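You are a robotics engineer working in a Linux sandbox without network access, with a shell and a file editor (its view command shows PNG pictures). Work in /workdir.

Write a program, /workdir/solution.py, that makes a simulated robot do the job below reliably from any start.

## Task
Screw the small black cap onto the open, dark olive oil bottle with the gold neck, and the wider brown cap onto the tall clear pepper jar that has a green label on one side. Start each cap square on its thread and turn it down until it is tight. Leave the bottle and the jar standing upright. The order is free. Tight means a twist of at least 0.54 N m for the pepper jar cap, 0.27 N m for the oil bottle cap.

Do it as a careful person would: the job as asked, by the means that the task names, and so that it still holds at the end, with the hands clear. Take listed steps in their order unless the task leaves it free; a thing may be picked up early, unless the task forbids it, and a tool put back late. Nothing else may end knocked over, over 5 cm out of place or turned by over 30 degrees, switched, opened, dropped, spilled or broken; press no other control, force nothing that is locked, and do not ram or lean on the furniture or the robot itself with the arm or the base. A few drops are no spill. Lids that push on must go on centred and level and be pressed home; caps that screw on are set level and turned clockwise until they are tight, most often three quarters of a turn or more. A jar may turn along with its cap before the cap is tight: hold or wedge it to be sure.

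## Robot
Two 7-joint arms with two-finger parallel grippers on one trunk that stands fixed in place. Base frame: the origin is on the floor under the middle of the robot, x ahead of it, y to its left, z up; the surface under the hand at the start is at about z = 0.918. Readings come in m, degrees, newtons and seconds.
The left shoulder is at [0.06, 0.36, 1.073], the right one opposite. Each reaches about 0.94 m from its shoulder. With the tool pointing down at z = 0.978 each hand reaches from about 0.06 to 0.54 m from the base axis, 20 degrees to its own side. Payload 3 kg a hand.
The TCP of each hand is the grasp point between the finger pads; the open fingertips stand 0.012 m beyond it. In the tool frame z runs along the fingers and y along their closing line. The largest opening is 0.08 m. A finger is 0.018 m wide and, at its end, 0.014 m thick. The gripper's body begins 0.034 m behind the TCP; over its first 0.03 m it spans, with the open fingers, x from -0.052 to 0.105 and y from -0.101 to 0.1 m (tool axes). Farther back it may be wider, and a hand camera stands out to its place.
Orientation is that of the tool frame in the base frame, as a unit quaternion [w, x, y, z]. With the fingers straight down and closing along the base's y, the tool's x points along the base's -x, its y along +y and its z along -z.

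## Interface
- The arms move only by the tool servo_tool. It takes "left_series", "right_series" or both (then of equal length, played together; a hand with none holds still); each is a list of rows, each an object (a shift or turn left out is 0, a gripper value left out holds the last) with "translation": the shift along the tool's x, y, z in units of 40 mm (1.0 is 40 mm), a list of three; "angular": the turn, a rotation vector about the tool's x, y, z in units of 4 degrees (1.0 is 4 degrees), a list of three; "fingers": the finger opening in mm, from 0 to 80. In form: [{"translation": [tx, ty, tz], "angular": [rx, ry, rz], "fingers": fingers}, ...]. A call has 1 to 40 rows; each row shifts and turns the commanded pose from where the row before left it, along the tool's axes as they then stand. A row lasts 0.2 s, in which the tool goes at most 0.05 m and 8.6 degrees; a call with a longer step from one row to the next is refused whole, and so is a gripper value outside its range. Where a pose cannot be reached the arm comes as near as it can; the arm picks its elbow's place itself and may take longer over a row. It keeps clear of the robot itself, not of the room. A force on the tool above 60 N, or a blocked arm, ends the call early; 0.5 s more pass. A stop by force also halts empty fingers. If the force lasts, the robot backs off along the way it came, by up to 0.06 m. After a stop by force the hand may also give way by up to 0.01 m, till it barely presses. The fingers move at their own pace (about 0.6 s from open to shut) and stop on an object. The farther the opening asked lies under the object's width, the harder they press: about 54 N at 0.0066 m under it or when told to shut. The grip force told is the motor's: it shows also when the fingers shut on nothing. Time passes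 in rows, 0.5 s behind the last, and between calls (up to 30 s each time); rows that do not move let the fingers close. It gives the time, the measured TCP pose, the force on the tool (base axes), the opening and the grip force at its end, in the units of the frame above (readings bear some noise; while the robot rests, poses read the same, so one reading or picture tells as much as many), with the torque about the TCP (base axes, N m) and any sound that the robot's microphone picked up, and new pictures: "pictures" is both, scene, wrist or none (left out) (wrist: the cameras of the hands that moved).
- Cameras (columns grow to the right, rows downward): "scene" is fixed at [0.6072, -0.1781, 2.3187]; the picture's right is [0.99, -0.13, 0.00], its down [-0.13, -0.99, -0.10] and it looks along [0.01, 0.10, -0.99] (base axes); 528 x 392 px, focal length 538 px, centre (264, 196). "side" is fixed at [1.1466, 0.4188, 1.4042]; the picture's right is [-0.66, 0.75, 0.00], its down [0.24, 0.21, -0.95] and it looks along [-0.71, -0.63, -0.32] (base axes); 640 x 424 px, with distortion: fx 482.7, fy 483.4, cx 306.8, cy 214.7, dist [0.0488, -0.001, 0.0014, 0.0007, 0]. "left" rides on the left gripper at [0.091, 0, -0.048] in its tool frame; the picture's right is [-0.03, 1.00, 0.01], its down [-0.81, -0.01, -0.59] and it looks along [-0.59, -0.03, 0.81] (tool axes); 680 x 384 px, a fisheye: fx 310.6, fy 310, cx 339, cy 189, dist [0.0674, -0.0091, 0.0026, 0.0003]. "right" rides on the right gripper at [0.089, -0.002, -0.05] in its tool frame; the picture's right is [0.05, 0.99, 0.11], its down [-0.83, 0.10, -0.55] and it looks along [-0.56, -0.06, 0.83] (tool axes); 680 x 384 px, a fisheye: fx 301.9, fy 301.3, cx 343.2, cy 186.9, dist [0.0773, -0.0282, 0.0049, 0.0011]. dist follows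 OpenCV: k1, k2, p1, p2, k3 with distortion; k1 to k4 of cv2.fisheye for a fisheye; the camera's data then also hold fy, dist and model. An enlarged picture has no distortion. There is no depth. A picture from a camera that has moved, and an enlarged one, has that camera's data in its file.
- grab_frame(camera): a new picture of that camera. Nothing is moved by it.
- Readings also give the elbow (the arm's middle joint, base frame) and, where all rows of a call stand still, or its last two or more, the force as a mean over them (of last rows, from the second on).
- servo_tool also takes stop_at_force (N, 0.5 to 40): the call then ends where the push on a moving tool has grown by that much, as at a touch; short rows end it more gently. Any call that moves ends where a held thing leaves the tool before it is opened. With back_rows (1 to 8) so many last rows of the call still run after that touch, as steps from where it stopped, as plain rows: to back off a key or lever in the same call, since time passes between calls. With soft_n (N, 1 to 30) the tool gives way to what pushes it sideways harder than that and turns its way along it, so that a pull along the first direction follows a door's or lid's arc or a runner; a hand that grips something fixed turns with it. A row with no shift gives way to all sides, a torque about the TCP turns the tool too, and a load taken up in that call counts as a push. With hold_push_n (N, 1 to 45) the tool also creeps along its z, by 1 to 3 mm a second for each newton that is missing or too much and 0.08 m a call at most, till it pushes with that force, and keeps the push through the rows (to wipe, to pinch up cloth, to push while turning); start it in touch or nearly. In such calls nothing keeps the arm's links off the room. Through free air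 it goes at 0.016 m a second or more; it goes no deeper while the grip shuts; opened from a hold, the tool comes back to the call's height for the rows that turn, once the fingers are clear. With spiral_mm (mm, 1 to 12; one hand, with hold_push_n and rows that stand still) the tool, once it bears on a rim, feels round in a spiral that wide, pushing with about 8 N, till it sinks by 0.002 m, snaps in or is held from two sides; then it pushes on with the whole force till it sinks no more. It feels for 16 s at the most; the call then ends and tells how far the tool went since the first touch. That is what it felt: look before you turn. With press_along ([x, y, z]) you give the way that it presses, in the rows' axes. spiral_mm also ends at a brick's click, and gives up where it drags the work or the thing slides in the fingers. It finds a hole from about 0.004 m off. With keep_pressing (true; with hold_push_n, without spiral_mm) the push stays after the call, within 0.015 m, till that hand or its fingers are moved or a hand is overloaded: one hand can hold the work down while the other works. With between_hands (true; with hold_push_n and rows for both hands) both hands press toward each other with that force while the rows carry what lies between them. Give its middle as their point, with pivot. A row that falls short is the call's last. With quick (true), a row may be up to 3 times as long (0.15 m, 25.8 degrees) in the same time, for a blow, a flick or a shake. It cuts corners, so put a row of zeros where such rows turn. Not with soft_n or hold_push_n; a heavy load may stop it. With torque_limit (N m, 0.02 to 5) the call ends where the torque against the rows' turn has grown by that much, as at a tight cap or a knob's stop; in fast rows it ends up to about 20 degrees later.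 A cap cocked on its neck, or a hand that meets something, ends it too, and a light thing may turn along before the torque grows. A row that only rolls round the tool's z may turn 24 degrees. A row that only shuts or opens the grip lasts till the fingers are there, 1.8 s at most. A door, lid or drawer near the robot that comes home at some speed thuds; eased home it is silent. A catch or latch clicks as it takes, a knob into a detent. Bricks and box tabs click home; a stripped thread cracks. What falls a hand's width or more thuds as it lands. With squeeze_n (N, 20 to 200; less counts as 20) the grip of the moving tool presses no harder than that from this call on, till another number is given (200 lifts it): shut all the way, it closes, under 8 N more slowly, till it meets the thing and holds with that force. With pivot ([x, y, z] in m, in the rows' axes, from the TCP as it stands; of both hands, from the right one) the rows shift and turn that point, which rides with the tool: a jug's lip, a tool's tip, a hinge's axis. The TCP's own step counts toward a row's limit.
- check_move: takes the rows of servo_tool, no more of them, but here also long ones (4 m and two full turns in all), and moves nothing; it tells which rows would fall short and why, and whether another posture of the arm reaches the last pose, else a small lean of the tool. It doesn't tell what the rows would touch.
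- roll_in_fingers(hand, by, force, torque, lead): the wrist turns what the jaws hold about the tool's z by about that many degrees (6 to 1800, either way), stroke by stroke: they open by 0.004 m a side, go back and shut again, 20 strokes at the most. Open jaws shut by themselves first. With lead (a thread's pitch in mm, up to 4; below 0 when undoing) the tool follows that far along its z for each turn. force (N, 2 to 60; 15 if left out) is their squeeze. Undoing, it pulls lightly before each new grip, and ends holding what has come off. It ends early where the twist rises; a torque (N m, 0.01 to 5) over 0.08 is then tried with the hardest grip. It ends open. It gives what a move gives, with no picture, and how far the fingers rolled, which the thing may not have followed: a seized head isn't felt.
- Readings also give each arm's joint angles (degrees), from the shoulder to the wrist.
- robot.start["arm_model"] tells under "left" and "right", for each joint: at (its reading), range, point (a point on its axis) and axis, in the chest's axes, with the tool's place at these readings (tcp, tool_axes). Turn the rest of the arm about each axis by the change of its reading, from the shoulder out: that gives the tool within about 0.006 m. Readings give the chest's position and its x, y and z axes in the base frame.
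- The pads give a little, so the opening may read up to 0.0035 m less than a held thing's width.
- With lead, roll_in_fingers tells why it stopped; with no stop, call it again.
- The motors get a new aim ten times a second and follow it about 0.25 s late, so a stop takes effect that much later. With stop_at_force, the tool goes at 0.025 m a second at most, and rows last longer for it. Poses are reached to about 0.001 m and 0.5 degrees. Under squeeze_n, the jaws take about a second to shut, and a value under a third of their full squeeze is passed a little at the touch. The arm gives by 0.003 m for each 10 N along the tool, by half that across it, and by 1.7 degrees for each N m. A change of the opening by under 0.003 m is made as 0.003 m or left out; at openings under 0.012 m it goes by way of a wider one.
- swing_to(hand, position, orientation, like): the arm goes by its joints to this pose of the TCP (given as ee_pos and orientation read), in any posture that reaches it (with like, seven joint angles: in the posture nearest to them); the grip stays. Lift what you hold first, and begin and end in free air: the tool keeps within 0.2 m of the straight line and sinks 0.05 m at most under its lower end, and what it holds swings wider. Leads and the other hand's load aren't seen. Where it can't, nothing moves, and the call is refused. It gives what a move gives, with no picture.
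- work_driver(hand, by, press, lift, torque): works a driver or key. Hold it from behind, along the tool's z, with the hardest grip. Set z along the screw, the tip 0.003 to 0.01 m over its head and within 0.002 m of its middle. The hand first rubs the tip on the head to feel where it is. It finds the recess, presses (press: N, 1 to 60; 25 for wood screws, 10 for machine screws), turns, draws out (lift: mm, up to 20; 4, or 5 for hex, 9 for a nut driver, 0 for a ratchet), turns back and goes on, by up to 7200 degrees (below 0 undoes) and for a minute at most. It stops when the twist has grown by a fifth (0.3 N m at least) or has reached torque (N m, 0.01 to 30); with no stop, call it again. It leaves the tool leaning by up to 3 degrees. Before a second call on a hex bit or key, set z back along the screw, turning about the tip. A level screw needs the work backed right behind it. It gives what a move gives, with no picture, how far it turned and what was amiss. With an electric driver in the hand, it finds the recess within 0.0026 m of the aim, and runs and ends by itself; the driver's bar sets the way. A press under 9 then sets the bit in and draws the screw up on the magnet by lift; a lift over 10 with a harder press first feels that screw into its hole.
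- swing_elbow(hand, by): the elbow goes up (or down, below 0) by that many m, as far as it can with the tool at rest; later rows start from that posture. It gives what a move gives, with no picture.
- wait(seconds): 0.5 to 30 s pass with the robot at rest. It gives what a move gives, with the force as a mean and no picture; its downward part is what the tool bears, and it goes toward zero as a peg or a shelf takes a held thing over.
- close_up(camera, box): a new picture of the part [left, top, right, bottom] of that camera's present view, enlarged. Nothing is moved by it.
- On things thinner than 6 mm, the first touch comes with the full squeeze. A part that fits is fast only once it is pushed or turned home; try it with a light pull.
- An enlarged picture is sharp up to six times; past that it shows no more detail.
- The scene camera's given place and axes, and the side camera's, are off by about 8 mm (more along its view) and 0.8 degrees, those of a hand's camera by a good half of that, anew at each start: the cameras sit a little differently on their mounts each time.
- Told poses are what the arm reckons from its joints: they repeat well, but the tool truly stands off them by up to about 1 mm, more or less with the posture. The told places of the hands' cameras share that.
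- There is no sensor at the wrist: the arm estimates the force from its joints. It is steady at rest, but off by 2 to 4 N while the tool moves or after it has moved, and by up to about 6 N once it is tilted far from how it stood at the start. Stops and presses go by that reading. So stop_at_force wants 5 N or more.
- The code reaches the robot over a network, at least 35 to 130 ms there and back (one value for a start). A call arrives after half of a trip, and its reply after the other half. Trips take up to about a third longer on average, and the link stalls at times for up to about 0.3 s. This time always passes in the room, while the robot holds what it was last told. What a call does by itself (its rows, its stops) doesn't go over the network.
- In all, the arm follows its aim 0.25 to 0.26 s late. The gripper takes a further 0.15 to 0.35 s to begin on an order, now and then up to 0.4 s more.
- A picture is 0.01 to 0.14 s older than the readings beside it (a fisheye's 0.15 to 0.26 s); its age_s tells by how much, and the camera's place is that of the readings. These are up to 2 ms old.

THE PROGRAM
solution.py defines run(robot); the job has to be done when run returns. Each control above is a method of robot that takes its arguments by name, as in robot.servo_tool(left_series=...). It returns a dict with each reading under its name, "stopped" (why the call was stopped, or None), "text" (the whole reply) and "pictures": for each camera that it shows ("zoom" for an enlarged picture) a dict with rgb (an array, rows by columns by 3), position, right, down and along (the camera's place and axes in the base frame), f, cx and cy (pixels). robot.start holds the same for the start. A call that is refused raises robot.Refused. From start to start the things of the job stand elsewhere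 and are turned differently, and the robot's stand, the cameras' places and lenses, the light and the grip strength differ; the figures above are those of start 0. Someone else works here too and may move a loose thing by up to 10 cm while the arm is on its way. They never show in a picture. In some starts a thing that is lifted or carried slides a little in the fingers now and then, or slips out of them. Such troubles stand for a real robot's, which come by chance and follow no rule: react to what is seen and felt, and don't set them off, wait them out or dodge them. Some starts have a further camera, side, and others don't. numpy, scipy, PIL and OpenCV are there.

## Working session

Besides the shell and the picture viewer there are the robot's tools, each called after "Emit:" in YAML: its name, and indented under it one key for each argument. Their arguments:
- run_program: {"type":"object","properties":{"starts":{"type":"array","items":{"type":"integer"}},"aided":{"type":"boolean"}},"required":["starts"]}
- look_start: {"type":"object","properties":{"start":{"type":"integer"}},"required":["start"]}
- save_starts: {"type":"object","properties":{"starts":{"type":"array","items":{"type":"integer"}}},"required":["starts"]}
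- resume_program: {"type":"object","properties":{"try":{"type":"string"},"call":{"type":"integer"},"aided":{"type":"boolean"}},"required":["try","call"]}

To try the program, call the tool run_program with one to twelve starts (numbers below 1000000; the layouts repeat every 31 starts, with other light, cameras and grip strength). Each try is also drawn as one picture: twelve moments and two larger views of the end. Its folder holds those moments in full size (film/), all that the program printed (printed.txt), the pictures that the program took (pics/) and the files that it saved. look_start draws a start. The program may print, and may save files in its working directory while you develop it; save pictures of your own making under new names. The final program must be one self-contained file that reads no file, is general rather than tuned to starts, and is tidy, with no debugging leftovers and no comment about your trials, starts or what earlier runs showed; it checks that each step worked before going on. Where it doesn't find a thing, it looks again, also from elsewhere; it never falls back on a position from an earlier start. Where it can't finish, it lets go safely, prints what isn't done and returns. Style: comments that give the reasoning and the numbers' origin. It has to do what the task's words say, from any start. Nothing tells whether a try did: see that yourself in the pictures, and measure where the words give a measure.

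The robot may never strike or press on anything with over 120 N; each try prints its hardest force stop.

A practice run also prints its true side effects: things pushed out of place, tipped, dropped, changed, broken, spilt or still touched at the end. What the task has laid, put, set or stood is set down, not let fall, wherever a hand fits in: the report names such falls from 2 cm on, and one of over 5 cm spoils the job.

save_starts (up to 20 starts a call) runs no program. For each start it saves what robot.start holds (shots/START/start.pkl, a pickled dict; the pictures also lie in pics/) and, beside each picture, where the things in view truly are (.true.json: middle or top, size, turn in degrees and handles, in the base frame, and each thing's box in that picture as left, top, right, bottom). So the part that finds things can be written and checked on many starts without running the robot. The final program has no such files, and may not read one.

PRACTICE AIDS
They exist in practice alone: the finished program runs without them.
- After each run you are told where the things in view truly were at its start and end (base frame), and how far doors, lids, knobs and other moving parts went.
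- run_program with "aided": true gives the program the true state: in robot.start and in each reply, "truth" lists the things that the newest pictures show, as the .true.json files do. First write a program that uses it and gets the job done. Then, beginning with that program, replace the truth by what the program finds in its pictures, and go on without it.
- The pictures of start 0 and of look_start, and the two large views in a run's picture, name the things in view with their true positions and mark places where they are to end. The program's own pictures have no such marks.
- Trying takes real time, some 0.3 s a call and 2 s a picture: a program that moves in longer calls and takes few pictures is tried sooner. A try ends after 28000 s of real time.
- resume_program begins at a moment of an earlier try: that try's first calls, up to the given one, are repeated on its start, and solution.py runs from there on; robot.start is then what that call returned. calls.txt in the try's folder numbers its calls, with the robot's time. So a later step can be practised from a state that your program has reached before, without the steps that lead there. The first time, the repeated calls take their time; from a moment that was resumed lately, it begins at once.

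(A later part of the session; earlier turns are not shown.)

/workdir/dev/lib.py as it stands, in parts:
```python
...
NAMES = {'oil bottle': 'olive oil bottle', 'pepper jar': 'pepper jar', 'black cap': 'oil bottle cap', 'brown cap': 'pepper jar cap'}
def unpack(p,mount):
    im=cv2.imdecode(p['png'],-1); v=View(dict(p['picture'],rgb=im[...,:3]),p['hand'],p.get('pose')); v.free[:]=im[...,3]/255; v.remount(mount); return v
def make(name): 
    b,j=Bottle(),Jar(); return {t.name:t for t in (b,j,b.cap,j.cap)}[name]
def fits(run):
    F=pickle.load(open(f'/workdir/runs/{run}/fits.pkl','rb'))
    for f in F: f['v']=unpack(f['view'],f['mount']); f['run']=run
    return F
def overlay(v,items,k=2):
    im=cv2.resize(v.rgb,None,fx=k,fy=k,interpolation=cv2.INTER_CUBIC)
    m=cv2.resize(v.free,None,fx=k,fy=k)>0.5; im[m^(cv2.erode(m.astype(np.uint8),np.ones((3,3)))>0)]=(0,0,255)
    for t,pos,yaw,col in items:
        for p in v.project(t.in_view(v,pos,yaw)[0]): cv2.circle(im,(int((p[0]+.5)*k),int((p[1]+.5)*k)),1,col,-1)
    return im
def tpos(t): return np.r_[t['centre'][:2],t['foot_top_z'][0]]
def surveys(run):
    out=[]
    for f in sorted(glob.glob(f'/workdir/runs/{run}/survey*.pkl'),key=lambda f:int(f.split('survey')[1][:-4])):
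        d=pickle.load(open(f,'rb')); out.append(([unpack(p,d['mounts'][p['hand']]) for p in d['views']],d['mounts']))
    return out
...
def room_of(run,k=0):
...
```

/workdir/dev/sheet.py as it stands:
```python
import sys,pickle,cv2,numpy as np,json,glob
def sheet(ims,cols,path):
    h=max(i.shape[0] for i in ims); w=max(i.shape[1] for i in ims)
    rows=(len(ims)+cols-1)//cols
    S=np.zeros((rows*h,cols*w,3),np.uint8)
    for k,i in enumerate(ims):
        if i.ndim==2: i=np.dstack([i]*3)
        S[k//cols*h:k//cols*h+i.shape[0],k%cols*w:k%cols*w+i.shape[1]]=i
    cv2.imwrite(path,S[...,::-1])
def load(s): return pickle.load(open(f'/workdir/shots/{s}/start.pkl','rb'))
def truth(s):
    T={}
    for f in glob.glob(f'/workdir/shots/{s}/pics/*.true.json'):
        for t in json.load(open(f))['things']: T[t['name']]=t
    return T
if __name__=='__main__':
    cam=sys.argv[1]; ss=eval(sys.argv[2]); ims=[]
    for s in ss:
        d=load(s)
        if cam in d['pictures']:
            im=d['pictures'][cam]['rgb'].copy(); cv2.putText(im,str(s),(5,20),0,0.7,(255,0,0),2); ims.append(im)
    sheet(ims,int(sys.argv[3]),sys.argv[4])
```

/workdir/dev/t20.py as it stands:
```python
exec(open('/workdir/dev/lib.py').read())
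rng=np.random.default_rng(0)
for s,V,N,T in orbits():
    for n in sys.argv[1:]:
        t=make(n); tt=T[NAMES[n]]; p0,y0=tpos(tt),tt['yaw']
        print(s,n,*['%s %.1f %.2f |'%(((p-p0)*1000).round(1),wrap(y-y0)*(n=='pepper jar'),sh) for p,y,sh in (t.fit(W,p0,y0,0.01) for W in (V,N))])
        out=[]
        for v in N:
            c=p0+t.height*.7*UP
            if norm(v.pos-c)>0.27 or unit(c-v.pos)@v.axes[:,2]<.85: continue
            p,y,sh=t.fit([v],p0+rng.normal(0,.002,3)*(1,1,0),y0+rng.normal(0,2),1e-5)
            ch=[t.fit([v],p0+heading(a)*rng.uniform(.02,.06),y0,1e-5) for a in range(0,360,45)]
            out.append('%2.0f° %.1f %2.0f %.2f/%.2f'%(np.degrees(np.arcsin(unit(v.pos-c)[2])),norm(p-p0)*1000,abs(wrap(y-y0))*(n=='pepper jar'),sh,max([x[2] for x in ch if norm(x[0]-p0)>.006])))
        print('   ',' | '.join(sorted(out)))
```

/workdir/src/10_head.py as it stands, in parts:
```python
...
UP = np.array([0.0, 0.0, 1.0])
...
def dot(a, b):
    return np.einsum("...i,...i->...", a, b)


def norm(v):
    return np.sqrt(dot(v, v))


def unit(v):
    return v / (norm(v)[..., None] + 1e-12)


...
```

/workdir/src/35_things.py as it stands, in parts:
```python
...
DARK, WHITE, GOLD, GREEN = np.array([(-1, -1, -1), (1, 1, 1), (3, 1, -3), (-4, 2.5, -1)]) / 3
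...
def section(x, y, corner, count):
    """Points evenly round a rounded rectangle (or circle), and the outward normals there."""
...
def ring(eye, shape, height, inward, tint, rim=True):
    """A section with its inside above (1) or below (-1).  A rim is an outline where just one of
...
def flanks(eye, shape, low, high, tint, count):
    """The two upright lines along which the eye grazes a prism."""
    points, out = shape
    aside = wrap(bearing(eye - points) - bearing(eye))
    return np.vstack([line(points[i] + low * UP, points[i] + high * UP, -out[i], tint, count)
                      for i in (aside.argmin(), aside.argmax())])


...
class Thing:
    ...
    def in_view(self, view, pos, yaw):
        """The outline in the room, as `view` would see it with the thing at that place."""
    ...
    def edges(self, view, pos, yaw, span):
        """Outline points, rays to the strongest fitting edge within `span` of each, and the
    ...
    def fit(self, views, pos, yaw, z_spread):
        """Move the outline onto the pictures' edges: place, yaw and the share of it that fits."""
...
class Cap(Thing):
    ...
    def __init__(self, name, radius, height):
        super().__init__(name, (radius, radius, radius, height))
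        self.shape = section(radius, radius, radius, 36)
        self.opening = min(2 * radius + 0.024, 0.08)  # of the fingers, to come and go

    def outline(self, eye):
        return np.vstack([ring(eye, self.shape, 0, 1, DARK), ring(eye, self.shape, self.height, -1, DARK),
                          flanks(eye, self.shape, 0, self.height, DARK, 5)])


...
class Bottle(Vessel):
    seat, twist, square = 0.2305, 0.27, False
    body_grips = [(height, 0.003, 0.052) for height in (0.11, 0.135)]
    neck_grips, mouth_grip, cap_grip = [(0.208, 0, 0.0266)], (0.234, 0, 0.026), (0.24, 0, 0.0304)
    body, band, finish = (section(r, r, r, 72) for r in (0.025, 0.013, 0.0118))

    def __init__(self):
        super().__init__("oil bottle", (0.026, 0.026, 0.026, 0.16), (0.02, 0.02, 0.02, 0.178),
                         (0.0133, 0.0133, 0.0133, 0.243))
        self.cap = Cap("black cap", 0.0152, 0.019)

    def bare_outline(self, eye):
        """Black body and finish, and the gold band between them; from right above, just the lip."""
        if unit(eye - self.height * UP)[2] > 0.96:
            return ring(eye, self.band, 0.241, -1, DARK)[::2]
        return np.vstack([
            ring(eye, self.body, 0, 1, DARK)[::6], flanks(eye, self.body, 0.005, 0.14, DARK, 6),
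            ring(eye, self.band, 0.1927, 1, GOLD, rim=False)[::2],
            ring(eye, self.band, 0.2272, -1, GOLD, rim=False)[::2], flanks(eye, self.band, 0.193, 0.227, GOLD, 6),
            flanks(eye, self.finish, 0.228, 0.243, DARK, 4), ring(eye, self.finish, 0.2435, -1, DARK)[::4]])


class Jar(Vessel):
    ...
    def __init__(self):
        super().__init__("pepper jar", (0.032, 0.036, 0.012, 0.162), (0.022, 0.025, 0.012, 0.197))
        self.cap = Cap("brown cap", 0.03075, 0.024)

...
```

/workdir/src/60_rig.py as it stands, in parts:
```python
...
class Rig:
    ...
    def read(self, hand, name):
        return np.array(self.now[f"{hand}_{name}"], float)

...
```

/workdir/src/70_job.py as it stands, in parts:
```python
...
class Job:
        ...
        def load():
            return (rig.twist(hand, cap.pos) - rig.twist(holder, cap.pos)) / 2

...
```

```bash
cd /workdir && export OMP_NUM_THREADS=1 OPENBLAS_NUM_THREADS=1 && sed 's/oF \[[^]]*\]//' runs/024_start9/log.txt | grep -E '#(3[5-9]|4[0-9]|5[0-9]) ' | cut -c1-230; cat > dev/t21.py <<'E'
exec(open('/workdir/dev/lib.py').read())
ims=[];seen=set()
for f in fits('024_start9'):
    if 'cap' in f['name'] and 35<f['n']<60 and f['n'] not in seen:
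        seen.add(f['n']); c=make(f['name']); T=f['truth'].get(NAMES[f['name']]); B=f['truth']['olive oil bottle']; print(f['n'],T,B)
        ims.append(overlay(f['v'],[(c,tpos(T),0,(255,255,0))],3)[352:1152,800:1250])
sheet(ims,4,'out/a.png')
E
python dev/t21.py | cut -c1-420
```

```text
 142   #35 t98 servo l 3  [ 0.4925 -0.0483  1.1984] yaw 29.7 F [1.3, 0.2, -1.6] Tz 0.1  oTz -0.04 gap 0.0302 46.6    
 146   #38 t101 servo l 7 {'stop_at_force': 6} [ 0.4928 -0.0462  1.1749] yaw 30.1 F [0.9, -0.9, -0.8] Tz -0.07  oTz -0.05 gap 0.0302 46.3    
 146   #39 t102 servo l 1  [ 0.4928 -0.0462  1.1749] yaw 30.1 F [0.7, -0.9, -0.8] Tz -0.06  oTz -0.06 gap 0.0302 46.9    
 147   #40 t103 servo l 1  [ 0.4933 -0.0471  1.175 ] yaw 30.1 F [0.6, 1.3, -2.1] Tz 0.0  oTz -0.08 gap 0.0302 46.1    
 148   #41 t104 servo l 1  [ 0.4922 -0.0474  1.1737] yaw 29.6 F [0.6, 0.5, -2.1] Tz -0.08  oTz -0.08 gap 0.0302 46.6    
 149   #42 t105 servo l 10 {'stop_at_force': 6} [ 0.4926 -0.0477  1.1713] yaw 29.6 F [0.7, 0.9, -2.0] Tz -0.08  oTz -0.06 gap 0.0302 46.2   stopped in row 5 (left hand): the force on the tool changed by as much as was asked; the c
 153   #45 t108 servo l 1  [ 0.4924 -0.047   1.1751] yaw 29.6 F [0.8, 0.3, -2.1] Tz -0.14  oTz -0.08 gap 0.0302 45.6    
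 153   #46 t108 servo l 1 {'stop_at_force': 6} [ 0.4917 -0.045   1.1738] yaw 30.1 F [1.9, 1.1, -1.9] Tz 0.01  oTz -0.26 gap 0.0302 46.3    
 154   #47 t109 servo l 1  [ 0.4915 -0.045   1.175 ] yaw 30.1 F [1.6, 1.5, -1.9] Tz -0.15  oTz -0.25 gap 0.0302 45.7    
 155   #48 t110 servo l 1  [ 0.4917 -0.0449  1.1748] yaw 30.1 F [0.9, 1.3, -2.3] Tz -0.07  oTz -0.24 gap 0.0302 46.0    
 156   #49 t112 servo l 10 {'stop_at_force': 6} [ 0.4916 -0.0446  1.1714] yaw 30.1 F [-0.1, 1.0, -1.0] Tz -0.03  oTz -0.27 gap 0.0302 46.6   stopped in row 5 (left hand): the force on the tool changed by as much as was asked; the 
 160   #52 t114 servo l 1  [ 0.4916 -0.0445  1.1714] yaw 30.1 F [-0.2, 0.9, -1.3] Tz -0.03  oTz -0.28 gap 0.0541 0.1    
 162   #53 t116 servo l 8  [ 0.4914 -0.0448  1.2509] yaw 30.1 F [1.4, 0.1, -2.3] Tz -0.08  oTz -0.04 gap 0.0541 0.1    
 164   #56 t119 swing l 0  [0.4991 0.2085 1.3592] yaw 61.0 F [0.4, 0.9, -0.6] Tz 0.12  oTz 0.03 gap 0.0541 0.0 dq 1   
 165   #57 t121 swing l 0  [0.3632 0.4144 1.431 ] yaw 90.0 F [0.7, 1.4, -1.0] Tz 0.04  oTz 0.08 gap 0.0541 0.0 dq 1   
 166   #58 t122 servo l 2  [0.314  0.414  1.3995] yaw 90.0 F [-0.3, 0.0, -1.6] Tz 0.02  oTz -0.04 gap 0.0541 0.1    
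 166   #59 t123 servo l 1  [0.3137 0.4132 1.4   ] yaw 90.0 F [-0.7, -0.4, -2.3] Tz -0.05  oTz 0.03 gap 0.08 0.1    
37 {'name': 'oil bottle cap', 'centre': [0.492, -0.048, 1.195], 'size': [0.031, 0.03, 0.019], 'yaw': -178.0, 'tilt': 0, 'foot_top_z': [1.185, 1.204]} {'name': 'olive oil bottle', 'centre': [0.494, -0.048, 1.036], 'size': [0.052, 0.052, 0.243], 'yaw': 112.0, 'tilt': 0, 'foot_top_z': [0.915, 1.158]}
44 {'name': 'oil bottle cap', 'centre': [0.492, -0.047, 1.167], 'size': [0.031, 0.03, 0.019], 'yaw': -178.0, 'tilt': 0, 'foot_top_z': [1.158, 1.177]} {'name': 'olive oil bottle', 'centre': [0.493, -0.047, 1.036], 'size': [0.052, 0.052, 0.243], 'yaw': 112.0, 'tilt': 0, 'foot_top_z': [0.915, 1.158]}
51 {'name': 'oil bottle cap', 'centre': [0.492, -0.044, 1.168], 'size': [0.031, 0.03, 0.019], 'yaw': -177.0, 'tilt': 0, 'foot_top_z': [1.158, 1.177]} {'name': 'olive oil bottle', 'centre': [0.493, -0.046, 1.036], 'size': [0.052, 0.052, 0.243], 'yaw': 112.0, 'tilt': 0, 'foot_top_z': [0.915, 1.158]}
55 {'name': 'oil bottle cap', 'centre': [0.486, -0.037, 1.157], 'size': [0.031, 0.03, 0.019], 'yaw': -159.0, 'tilt': 0, 'foot_top_z': [1.147, 1.166]} {'name': 'olive oil bottle', 'centre': [0.49, -0.041, 1.036], 'size': [0.052, 0.052, 0.243], 'yaw': 110.0, 'tilt': 0, 'foot_top_z': [0.915, 1.158]}
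```

View /workdir/out/a.png

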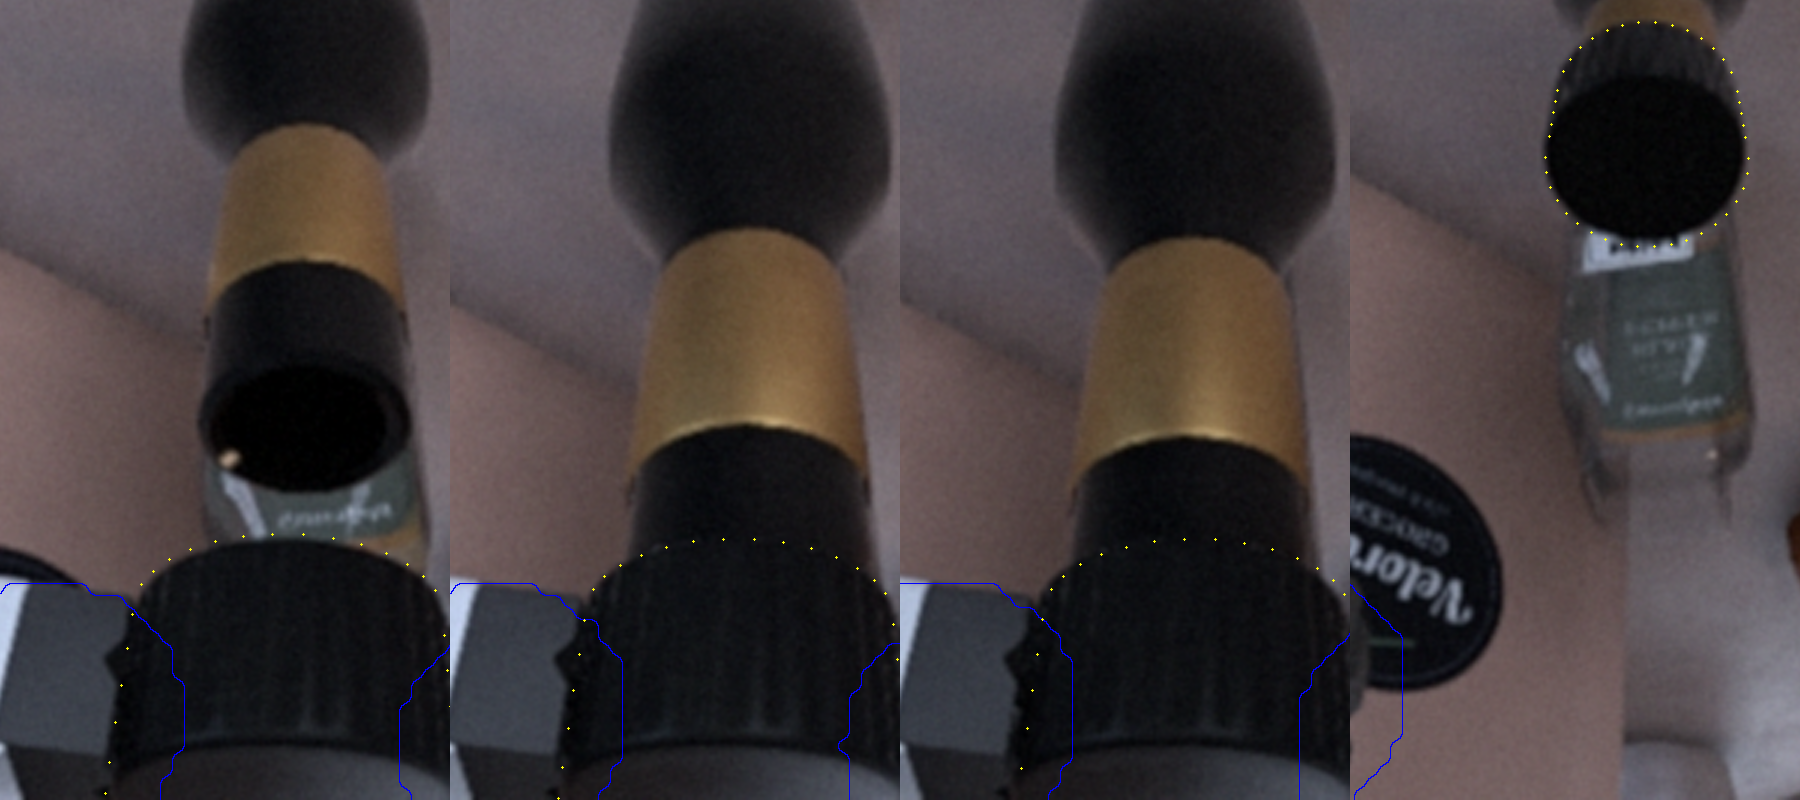

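```bash
cd /workdir && export OMP_NUM_THREADS=1 OPENBLAS_NUM_THREADS=1 && cat > dev/t21.py <<'E'
exec(open('/workdir/dev/lib.py').read())
ims=[];seen=set()
for f in fits('024_start9'):
    if 60<f['n']<130 and f['n'] not in seen and len(ims)<6:
        seen.add(f['n']); c=make('black cap'); T=f['truth'].get('oil bottle cap'); B=f['truth']['olive oil bottle']; print(f['n'],T and (T['centre'],T['tilt']),B['centre'],B['tilt'])
        ims.append(overlay(f['v'],[(Bottle(),tpos(B),0,(255,255,0))]+([(c,tpos(T),0,(255,255,0))] if T else []),2)[:,430:930])
sheet(ims[:4],4,'out/a.png')
E
python dev/t21.py | cut -c1-420
```

```text
80 ([0.486, -0.037, 1.157], 0) [0.49, -0.041, 1.036] 0
108 ([0.486, -0.037, 1.157], 0) [0.49, -0.041, 1.036] 0
111 ([0.486, -0.037, 1.157], 0) [0.49, -0.041, 1.036] 0
118 ([0.485, -0.037, 1.152], 0) [0.489, -0.041, 1.037] 0
121 ([0.485, -0.037, 1.152], 0) [0.489, -0.041, 1.037] 0
```

View /workdir/out/a.png

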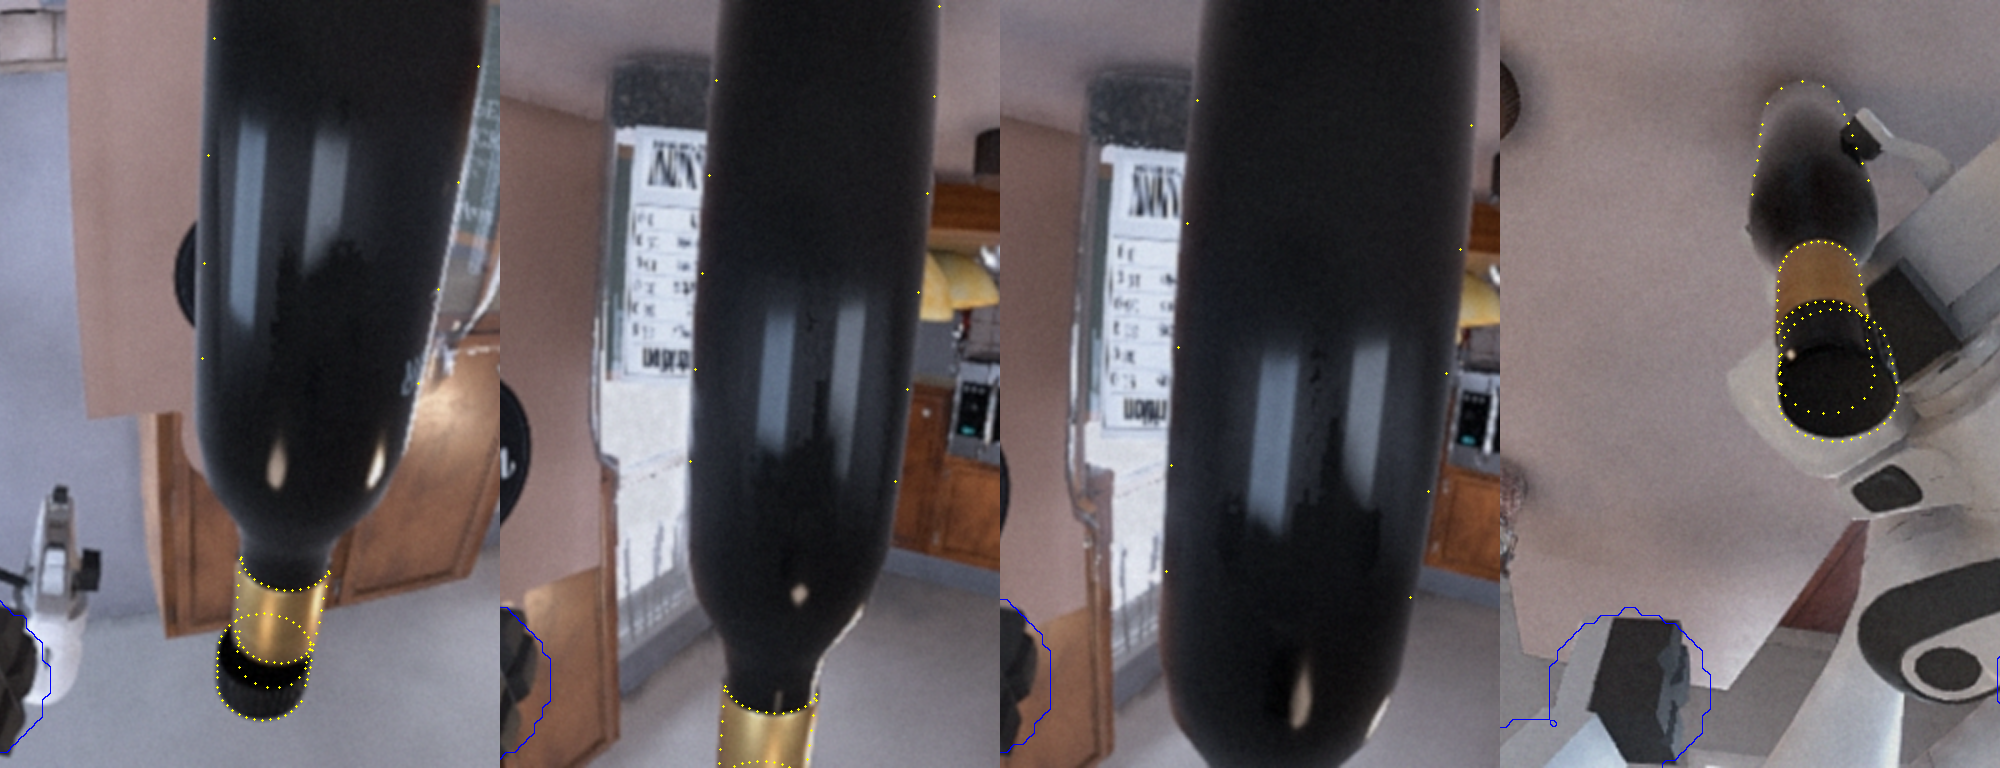

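```bash
cd /workdir && export OMP_NUM_THREADS=1 OPENBLAS_NUM_THREADS=1 && cat > dev/t24.py <<'E'
# aiming errors at seating: along the view / across it
exec(open('/workdir/dev/lib.py').read())
rows={'black cap':[],'brown cap':[]}
for run in sorted(r.split('/')[-2] for a in sys.argv[1:] for r in glob.glob(f'/workdir/runs/{a}*/fits.pkl')):
    F=pickle.load(open(f'/workdir/runs/{run}/fits.pkl','rb')); by={}
    for f in F: by.setdefault(f['n'],{}).setdefault(f['name'],f)
    for n,d in by.items():
        if len(d)<2: continue
        c,v=d.values(); V=unpack(c['view'],c['mount']); W=unpack(v['view'],v['mount'])
        if NAMES[c['name']] not in c['truth'] or NAMES[v['name']] not in c['truth']: continue
        tc,tv=(tpos(f['truth'][NAMES[f['name']]]) for f in (c,v))
        if abs(tc[2]-c['pos'][2])>.004: continue
        a=unit((tv-V.pos)*(1,1,0)); A=np.array([a,np.cross(UP,a),UP])
        rc=make(c['name']).fit([V],c['pos'],0,.0003); rv=make(v['name']).fit([W],v['pos'],v['yaw'],1e-5)
        ec,ev=A@(rc[0]-tc)*1000,A@(rv[0]-tv)*1000
        rows[c['name']].append((run,n,round(np.degrees(np.arcsin(unit(V.pos-tc)[2]))),ec,ev,rc[2],rv[2]))
for k,R in rows.items():
    print(k)
    for r in R: print('  ',*r[:3],'cap',r[3].round(1),'vessel',r[4].round(1),'rel',(r[3]-r[4])[:2].round(1),'%.2f %.2f'%r[5:])
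    E=np.array([r[3]-r[4] for r in R]); print('  mean',E.mean(0),'sd',E.std(0))
E
python dev/t24.py 019 022 024; for s in 2 0 6; do grep -c "stop_at_force': 6" runs/024_start$s/log.txt; done
```

```text
black cap
   019_start2 28 34 cap [2.4 1.3 0.2] vessel [ 0.6  1.1 -0.5] rel [1.8 0.3] 0.85 0.61
   019_start2 31 34 cap [ 2.2  0.7 -0.2] vessel [ 0.9  1.1 -0.5] rel [ 1.2 -0.4] 0.61 0.59
   022_start2 30 33 cap [ 1.8  0.4 -1.3] vessel [ 0.3 -0.  -1.8] rel [1.5 0.5] 0.83 0.60
   022_start2 33 32 cap [ 0.9  0.3 -0.4] vessel [ 0.5  0.2 -1.8] rel [0.4 0.2] 0.60 0.59
   024_start0 34 34 cap [ 0.5 -0.3 -0.6] vessel [-1.4  0.1  0.4] rel [ 1.9 -0.3] 0.76 0.75
   024_start0 37 34 cap [ 0.6  0.1 -0.8] vessel [-1.5 -0.3  0.4] rel [2.1 0.4] 0.82 0.71
   024_start2 30 32 cap [ 3.4  0.4 -1.9] vessel [ 0.6 -0.1 -2.3] rel [2.8 0.6] 0.64 0.57
   024_start2 33 32 cap [ 3.   0.1 -1.2] vessel [ 0.7  0.1 -2.3] rel [ 2.2 -0. ] 0.70 0.53
   024_start6 31 37 cap [ 1.4  0.4 -0.6] vessel [-0.6 -0.3 -1.1] rel [2.  0.6] 0.76 0.69
   024_start6 34 36 cap [ 1.2 -0.2 -1.1] vessel [-0.3 -0.3 -1.1] rel [1.5 0.1] 0.85 0.66
   024_start9 34 31 cap [ 1.4  0.1 -0.7] vessel [-0.5 -0.3 -0.6] rel [1.9 0.4] 0.75 0.70
   024_start9 37 31 cap [ 1.4  0.2 -0.5] vessel [-0.7 -0.3 -0.6] rel [2.1 0.4] 0.74 0.73
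  mean [1.7909 0.2295 0.222 ] sd [0.5791 0.3132 0.7263]
brown cap
   019_start2 93 34 cap [-0.3  0.6  1.6] vessel [-0.5  0.9  1.4] rel [ 0.1 -0.3] 0.61 0.80
   019_start2 96 34 cap [-0.9  0.3  2.3] vessel [-0.2  0.7  1.4] rel [-0.7 -0.4] 0.75 0.73
   024_start0 176 26 cap [ 1.6 -0.5 -0.8] vessel [-0.9  0.3  0.2] rel [ 2.5 -0.8] 0.54 0.86
   024_start0 179 26 cap [ 0.7 -0.1 -1.3] vessel [-1.1  0.2  0.2] rel [ 1.8 -0.3] 0.54 0.81
   024_start2 117 31 cap [ 1.6 -0.1 -1.9] vessel [ 0.9  0.1 -2.3] rel [ 0.7 -0.3] 0.45 0.75
   024_start2 120 31 cap [ 1.6 -0.  -1.3] vessel [ 1.3  0.  -2.3] rel [ 0.3 -0.1] 0.67 0.70
   024_start6 131 28 cap [ 0.9  0.2 -0.2] vessel [-0.3 -0.5 -1.1] rel [1.2 0.6] 0.86 0.73
   024_start6 134 28 cap [0.4 0.6 0.5] vessel [-0.2 -0.1 -1.1] rel [0.6 0.7] 0.76 0.67
  mean [ 0.8114 -0.1004  0.3402] sd [0.9331 0.4822 0.9773]
6
8
12
```

```bash
cd /workdir && export OMP_NUM_THREADS=1 OPENBLAS_NUM_THREADS=1 && cat > dev/t25.py <<'E'
# mean inward offset of the found edges from the true outline, by height of the piece and elevation
exec(open('/workdir/dev/lib.py').read())
from collections import defaultdict
D=defaultdict(list)
for run in sorted(r.split('/')[-2] for a in sys.argv[1:] for r in glob.glob(f'/workdir/runs/{a}*/fits.pkl')):
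    seen=set()
    for f in pickle.load(open(f'/workdir/runs/{run}/fits.pkl','rb')):
        T=f['truth'].get(NAMES[f['name']])
        if (f['n'],f['name']) in seen or not T or T['tilt'] or 'jar' in f['name'] or (run=='024_start9' and f['n']>40): continue
        seen.add((f['n'],f['name'])); v=unpack(f['view'],f['mount']); t=make(f['name']); p=tpos(T)
        if f['name']=='oil bottle':
            C=f['truth'].get('oil bottle cap')
            if not C or C['foot_top_z'][0]<p[2]+.25: continue
        place,direction,across,tint=t.in_view(v,p,0); pl,rays,d,pix,_=t.edges(v,p,0,.003)
        k=cKDTree(place).query(pl)[1]; off=dot(rays*norm(pl-v.pos)[:,None]+v.pos-pl,across[k])*1000
        up=abs(d[:,2])>.9; side=abs(dot(d,unit((p-v.pos)*(1,1,0))))>.6
        for key in set(zip(np.where(up,np.digitize(pl[:,2]-p[2],[.15,.2275])-9,(pl[:,2]-p[2]).round(4)),side)):
            m=(np.where(up,np.digitize(pl[:,2]-p[2],[.15,.2275])-9,(pl[:,2]-p[2]).round(4))==key[0])&(side==key[1])
            el=np.degrees(np.arcsin(unit(v.pos-p-t.height*UP)[2]))
            if m.sum()>2: D[f['name'],key[0],bool(key[1]),int(el//15*15)].append(np.mean(np.sort(off[m])[m.sum()//5:m.sum()-m.sum()//5]))
for k in sorted(D):
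    if len(D[k])>2: print(*k,'n',len(D[k]),'inward %.2f sd %.2f'%(np.mean(D[k]),np.std(D[k])))
E
python dev/t25.py 019 022 024
```

```text
black cap -9.0 False 30 n 10 inward -0.04 sd 0.26
black cap -9.0 False 45 n 14 inward 0.17 sd 0.21
black cap 0.0 False 15 n 13 inward 0.43 sd 0.55
black cap 0.0 False 30 n 10 inward -0.14 sd 0.55
black cap 0.0 False 45 n 14 inward 0.01 sd 0.36
black cap 0.0 True 15 n 18 inward 0.27 sd 0.41
black cap 0.0 True 30 n 10 inward 0.21 sd 0.27
black cap 0.0 True 45 n 14 inward 0.09 sd 0.25
black cap 0.019 False 15 n 11 inward 0.01 sd 0.56
black cap 0.019 False 30 n 10 inward 0.44 sd 0.45
black cap 0.019 False 45 n 14 inward 0.76 sd 0.37
black cap 0.019 True 15 n 9 inward -0.01 sd 0.36
black cap 0.019 True 30 n 10 inward 0.46 sd 0.33
black cap 0.019 True 45 n 14 inward 0.59 sd 0.24
brown cap -9.0 False 15 n 6 inward -0.49 sd 0.23
brown cap -9.0 False 30 n 7 inward -0.44 sd 0.08
brown cap -9.0 False 45 n 9 inward -0.38 sd 0.14
brown cap 0.0 False 15 n 9 inward 0.37 sd 0.44
brown cap 0.0 False 30 n 7 inward 0.07 sd 0.30
brown cap 0.0 False 45 n 9 inward 0.29 sd 0.28
brown cap 0.0 True 15 n 9 inward 0.22 sd 0.31
brown cap 0.0 True 30 n 7 inward 0.02 sd 0.17
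brown cap 0.0 True 45 n 9 inward 0.20 sd 0.17
brown cap 0.024 False 15 n 5 inward -0.23 sd 0.91
brown cap 0.024 False 30 n 6 inward 0.88 sd 0.66
brown cap 0.024 False 45 n 9 inward 0.53 sd 0.43
brown cap 0.024 True 15 n 5 inward 0.22 sd 0.47
brown cap 0.024 True 30 n 7 inward 0.68 sd 0.41
brown cap 0.024 True 45 n 9 inward 0.49 sd 0.30
oil bottle -9.0 False 30 n 5 inward 0.61 sd 0.19
oil bottle -9.0 False 45 n 7 inward 0.92 sd 0.28
oil bottle -8.0 False 30 n 5 inward -0.38 sd 0.23
oil bottle -8.0 False 45 n 7 inward -0.48 sd 0.26
oil bottle -7.0 False 30 n 5 inward -0.77 sd 0.14
oil bottle -7.0 False 45 n 7 inward -0.37 sd 0.22
oil bottle 0.1927 False 30 n 5 inward -0.55 sd 0.57
oil bottle 0.1927 False 45 n 7 inward -0.66 sd 0.46
oil bottle 0.1927 True 30 n 5 inward -0.34 sd 0.33
oil bottle 0.1927 True 45 n 7 inward -0.50 sd 0.27
oil bottle 0.2272 False 30 n 5 inward 0.43 sd 0.51
oil bottle 0.2272 False 45 n 7 inward 0.53 sd 0.43
oil bottle 0.2272 True 30 n 5 inward 0.44 sd 0.34
oil bottle 0.2272 True 45 n 7 inward 0.28 sd 0.25
oil bottle 0.2435 False 45 n 6 inward 0.01 sd 0.51
oil bottle 0.2435 True 30 n 5 inward -0.08 sd 0.50
oil bottle 0.2435 True 45 n 7 inward -0.36 sd 0.19
```

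```bash
cd /workdir && export OMP_NUM_THREADS=1 OPENBLAS_NUM_THREADS=1 && python - <<'E'
p='src/35_things.py'; s=open(p).read()
s=s.replace('''        self.shape = section(radius, radius, radius, 36)
''','''        # Both edges are rounded off, so their outlines lie a little inside the wall's.
        self.wall, self.edge = (section(r, r, r, 36) for r in (radius, 0.975 * radius))
''')
s=s.replace('''        return np.vstack([ring(eye, self.shape, 0, 1, DARK), ring(eye, self.shape, self.height, -1, DARK),
                          flanks(eye, self.shape, 0, self.height, DARK, 5)])''','''        return np.vstack([ring(eye, self.edge, 0, 1, DARK), ring(eye, self.edge, self.height - 0.0005, -1, DARK),
                          flanks(eye, self.wall, 0, self.height, DARK, 5)])''')
s=s.replace('(0.025, 0.013, 0.0118)','(0.0248, 0.0135, 0.0123)').replace('ring(eye, self.finish, 0.2435, -1, DARK)','ring(eye, self.finish, 0.243, -1, DARK)').replace('ring(eye, self.band, 0.241, -1, DARK)','ring(eye, self.band, 0.239, -1, DARK)')
s=s.replace('Cap("brown cap", 0.03075, 0.024)','Cap("brown cap", 0.0312, 0.024)')
open(p,'w').write(s)
E
python dev/t24.py 019 022 024 | grep -E 'mean|cap$'; python dev/t20.py 'oil bottle' | cut -c1-250
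cat > dev/t26.py <<'E'
# survey errors of saved runs, fitted from the truth
exec(open('/workdir/dev/lib.py').read())
E=[]
for run in sorted(r.split('/')[-2] for a in sys.argv[1:] for r in glob.glob(f'/workdir/runs/{a}*/fits.pkl')):
    V,M=surveys(run)[0]; P,things=room_of(run); T={}
    for f in pickle.load(open(f'/workdir/runs/{run}/fits.pkl','rb'))[::-1]: T.update(f['truth'])
    e=[]; txt=run
    for t in things:
        p,y,sh=t.fit(V,t.pos,t.yaw,.01); d=(p-tpos(T[NAMES[t.name]]))*1000; e.append(d[2]); txt+=' | %s %.2f'%(d.round(1),sh)
    print(txt); E.append(e)
print(np.mean(E,0),np.std(E,0))
E
python dev/t26.py 022 024
```

```text
black cap
  mean [0.2881 0.1231 0.6816] sd [0.7493 0.3946 0.6536]
brown cap
  mean [ 0.1902 -0.1422  0.5372] sd [0.8621 0.3698 1.0662]
2 oil bottle [ 0.1 -0.7 -0.1] 0.0 0.73 | [-0.4 -0.  -0.3] 0.0 0.83 |
     0° 0.8  0 0.89/0.26 | -17° 0.8  0 0.88/0.30 | 20° 0.3  0 0.86/0.46 | 20° 1.6  0 0.89/0.30 | 21° 0.9  0 0.70/0.32 | 42° 0.7  0 0.89/0.19 | 61° 0.6  0 0.64/0.24 | 78° 0.1  0 0.80/0.19
0 oil bottle [-0.5  0.8  0.8] 0.0 0.77 | [-0.6  0.4  0. ] 0.0 0.87 |
     0° 0.6  0 0.83/0.26 |  0° 0.8  0 0.89/0.40 |  2° 1.1  0 0.85/0.35 | -14° 0.9  0 0.91/0.16 | -17° 0.8  0 0.93/0.23 | 46° 1.1  0 0.75/0.20 | 60° 0.5  0 0.78/0.40 | 75° 0.6  0 0.75/0.31
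9 oil bottle [-0.7  0.4  0.8] 0.0 0.68 | [-0.4  0.6  0.2] 0.0 0.80 |
     2° 0.3  0 0.90/0.36 | 21° 1.4  0 0.89/0.43 | 22° 0.3  0 0.74/0.35 | 43° 0.6  0 0.74/0.29 | 46° 0.9  0 0.70/0.24 | 62° 0.5  0 0.70/0.19 | 75° 0.5  0 0.80/0.25 | 75° 1.1  0 0.76/0.11
022_start2 | [ 0.  -0.2 -0.5] 0.75 | [ 1.  -0.2 -1.5] 0.68 | [ 0.6 -0.3 -1.7] 0.91 | [ 1.   0.2 -1.8] 0.87
024_start0 | [-0.1  1.4  0.8] 0.75 | [1.6 1.6 0.5] 0.52 | [-0.3  1.9  1.3] 0.89 | [1.  1.6 0.8] 0.84
024_start2 | [ 0.1 -0.2 -0.6] 0.76 | [ 1.1 -0.  -1.9] 0.68 | [ 0.5 -0.1 -2.3] 0.90 | [ 0.9  0.5 -2.3] 0.87
024_start6 | [-0.6 -0.1  0.4] 0.77 | [ 0.1 -0.1 -1.1] 0.59 | [-0.7 -0.4 -0.6] 0.82 | [-0.4 -0.4 -0.6] 0.76
024_start9 | [-0.6  0.2  1. ] 0.72 | [-0.6 -0.8 -0.3] 0.65 | [-0.3 -0.3 -0. ] 0.82 | [ 0.2 -0.  -0.3] 0.81
[ 0.2094 -0.8762 -0.6653 -0.8379] [0.6523 0.8529 1.254  1.0901]
```

```bash
cd /workdir && export OMP_NUM_THREADS=1 OPENBLAS_NUM_THREADS=1 && cat > dev/t27.py <<'E'
# two successive looks fitted together, z free, against the second alone with z fixed
exec(open('/workdir/dev/lib.py').read())
rows=[]
for run in sorted(r.split('/')[-2] for a in sys.argv[1:] for r in glob.glob(f'/workdir/runs/{a}*/fits.pkl')):
    by={}
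    for f in pickle.load(open(f'/workdir/runs/{run}/fits.pkl','rb')): by.setdefault((f['name'],f['n']),f)
    for (name,n),f in by.items():
        g=by.get((name,n+3)); T=f['truth'].get(NAMES[name])
        if not g or not T or norm(f['pos']-g['pos'])>.01 or (run=='024_start9' and n>40): continue
        t=make(name); V=[unpack(x['view'],x['mount']) for x in (f,g)]; p0=tpos(T)
        if isinstance(t,Vessel):
            C=f['truth'].get(NAMES[t.cap.name]); t.capped=f['gap']>.07 and f['pose'][0][2]-p0[2]<.17
        a=unit((p0-V[1].pos)*(1,1,0)); A=np.array([a,np.cross(UP,a),UP])
        r1=t.fit(V[1:],f['pos'],f['yaw'],1e-5); r2=t.fit(V,f['pos'],f['yaw'],.001); r3=t.fit(V[:1],f['pos'],f['yaw'],.001)
        rows.append((name,run,n,round(np.degrees(np.arcsin(unit(V[1].pos-p0-t.height*.7*UP)[2]))),*['%s %.2f'%((A@(r[0]-p0)*1000).round(1),r[2]) for r in (r1,r2,r3)]))
for r in sorted(rows): print('%-10s %-11s %3d %3d  %-24s %-24s %-24s'%r)
E
python dev/t27.py 022 024
```

```text
black cap  022_start2   21  38  [ 1.1 -0.5 -1.8] 0.60    [-0.7 -0.2  0.1] 0.91    [-0.7 -0.3  0.3] 0.88   
black cap  022_start2   58  39  [ 1.8 -0.1 -1.3] 0.60    [-0.6  0.2  0.3] 0.83    [-0.2  0.2 -0.3] 0.83   
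black cap  024_start0   22  40  [0.5 0.2 0.4] 0.90       [-0.5  0.2  1.3] 0.95    [-0.1  0.1  0.6] 0.90   
black cap  024_start0   69  40  [-0.4  0.3 -0.1] 0.81    [-1.   0.1  0.8] 0.89    [-0.6 -0.1  0.3] 0.90   
black cap  024_start2   21  37  [ 1.5 -0.4 -2.3] 0.48    [-0.7 -0.1  0.1] 0.92    [-0.4 -0.1 -0.2] 0.85   
black cap  024_start2   66  38  [ 2.5 -0.7 -1.8] 0.53    [-0.9 -0.1  0.5] 0.83    [-0.2  0.  -0.6] 0.79   
black cap  024_start6   21  42  [ 0.5 -0.5 -1.1] 0.90    [-0.5 -0.5  0.1] 0.93    [-0.3 -0.5 -0.1] 0.88   
black cap  024_start6   83  41  [-0.5 -0.5 -0.6] 0.65    [-1.6 -0.3  1. ] 0.92    [-1.1 -0.2  0.4] 0.90   
black cap  024_start9   22  38  [-0.1 -0.7 -0.6] 0.90    [-0.8 -0.5  0.2] 0.95    [-0.8 -0.4  0.1] 0.90   
brown cap  022_start2   95  37  [ 1.   0.2 -1.8] 0.47    [-0.1  0.4 -0.1] 0.95    [ 0.   0.5 -0.3] 0.90   
brown cap  024_start0  163  32  [ 0.6 -0.7  0.2] 0.71    [ 0.  -0.6  0.9] 0.86    [ 0.1 -0.5  0.9] 0.90   
brown cap  024_start0  205  39  [ 0.5 -0.2 -0.8] 0.65    [ 0.4 -0.2 -0.8] 0.81    [ 0.4 -0.2 -0.9] 0.88   
brown cap  024_start2  106  36  [ 1.   0.1 -2.3] 0.43    [-0.2  0.5 -0.2] 0.95    [-0.1  0.5 -0.4] 0.90   
brown cap  024_start2  175  46  [ 0.1 -0.5 -0.9] 0.86    [-0.2 -0.6 -0.4] 0.90    [ 0.  -0.7 -0.7] 0.84   
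brown cap  024_start6  120  33  [ 0.6 -0.2 -1.1] 0.65    [-0.2 -0.2 -0.1] 0.91    [ 0.2 -0.1 -0.4] 0.88   
brown cap  024_start6  183  23  [ 0.1 -0.3 -0.5] 0.65    [-0.7 -0.6  0.2] 0.81    [-0.3 -0.8 -0.2] 0.83   
oil bottle 022_start2   30  58  [ 1.1  0.2 -1.8] 0.72    [ 0.1  0.2 -0.3] 0.78    [ 0.2  0.1 -0.5] 0.73   
oil bottle 022_start2   48 -42  [-0.8  0.9 -1.8] 0.62    [-1.6  0.8 -2.8] 0.72    [-1.1  0.7 -2.2] 0.74   
oil bottle 024_start0   34  60  [-0.9 -0.1  0.4] 0.69    [-0.9  0.   0.5] 0.74    [-0.9  0.1  0.6] 0.74   
oil bottle 024_start0   59 -47  [0.4 0.1 0.4] 0.68       [-0.7 -0.1 -1.3] 0.72    [-0.6 -0.2 -1.1] 0.74   
oil bottle 024_start2   30  59  [ 1.4  0.2 -2.3] 0.71    [ 0.2  0.1 -0.5] 0.78    [ 0.4 -0.  -0.7] 0.74   
oil bottle 024_start2   56 -50  [-1.   0.6 -2.3] 0.64    [-1.   0.4 -2.2] 0.69    [-1.2  0.3 -2.4] 0.68   
oil bottle 024_start6   31  61  [ 0.4 -0.2 -1.1] 0.74    [-0.7 -0.2  0.5] 0.78    [-0.4 -0.2 -0.4] 0.76   
oil bottle 024_start6   73 -46  [-1.4  0.1 -1.1] 0.68    [-1.9  0.2 -1.6] 0.69    [-2.   0.2 -1.5] 0.65   
oil bottle 024_start9   34  61  [-0.1 -0.3 -0.6] 0.77    [-0.1 -0.3 -0.5] 0.80    [-0.1 -0.4 -0.3] 0.77   
pepper jar 022_start2  105  53  [ 1.2  0.3 -1.8] 0.58    [ 1.1  0.2 -2.1] 0.64    [ 0.9  0.1 -2.1] 0.72   
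pepper jar 024_start0  140   7  [-1.8  1.   0.2] 0.55    [-2.8  0.6  0.4] 0.62    [-3.1  0.3 -0.1] 0.52   
pepper jar 024_start0  176  55  [-1.2  0.3  0.2] 0.83    [-0.9  0.2  0.1] 0.89    [-0.8  0.3 -0. ] 0.88   
pepper jar 024_start0  194 -36  [ 0.  -0.4  0.2] 0.67    [ 0.2 -0.4  0.4] 0.66    [ 0.4 -0.5  0.5] 0.64   
pepper jar 024_start0  252   9  [-2.   0.6  0.2] 0.70    [-2.1  0.5  0.6] 0.73    [-2.6  0.4  0.5] 0.67   
pepper jar 024_start2  117  57  [ 1.3  0.  -2.3] 0.69    [ 0.8  0.2 -1.7] 0.72    [ 1.   0.1 -2.4] 0.76   
pepper jar 024_start2  134 -39  [-1.1  0.1 -2.3] 0.63    [-0.   0.  -0.3] 0.81    [ 0.2  0.1 -0.1] 0.83   
pepper jar 024_start2  165 -39  [-0.5  0.2 -0.9] 0.72    [0.1 0.1 0.2] 0.82       [ 0.2 -0.1  0.3] 0.85   
pepper jar 024_start6  131  54  [-0.1 -0.1 -1.1] 0.66    [-0.8 -0.3 -0.3] 0.75    [-0.6 -0.5 -0.5] 0.72   
pepper jar 024_start6  172 -35  [-1.2 -0.1 -0.5] 0.62    [-1.1 -0.  -0.2] 0.67    [-0.9  0.1  0. ] 0.72   
```

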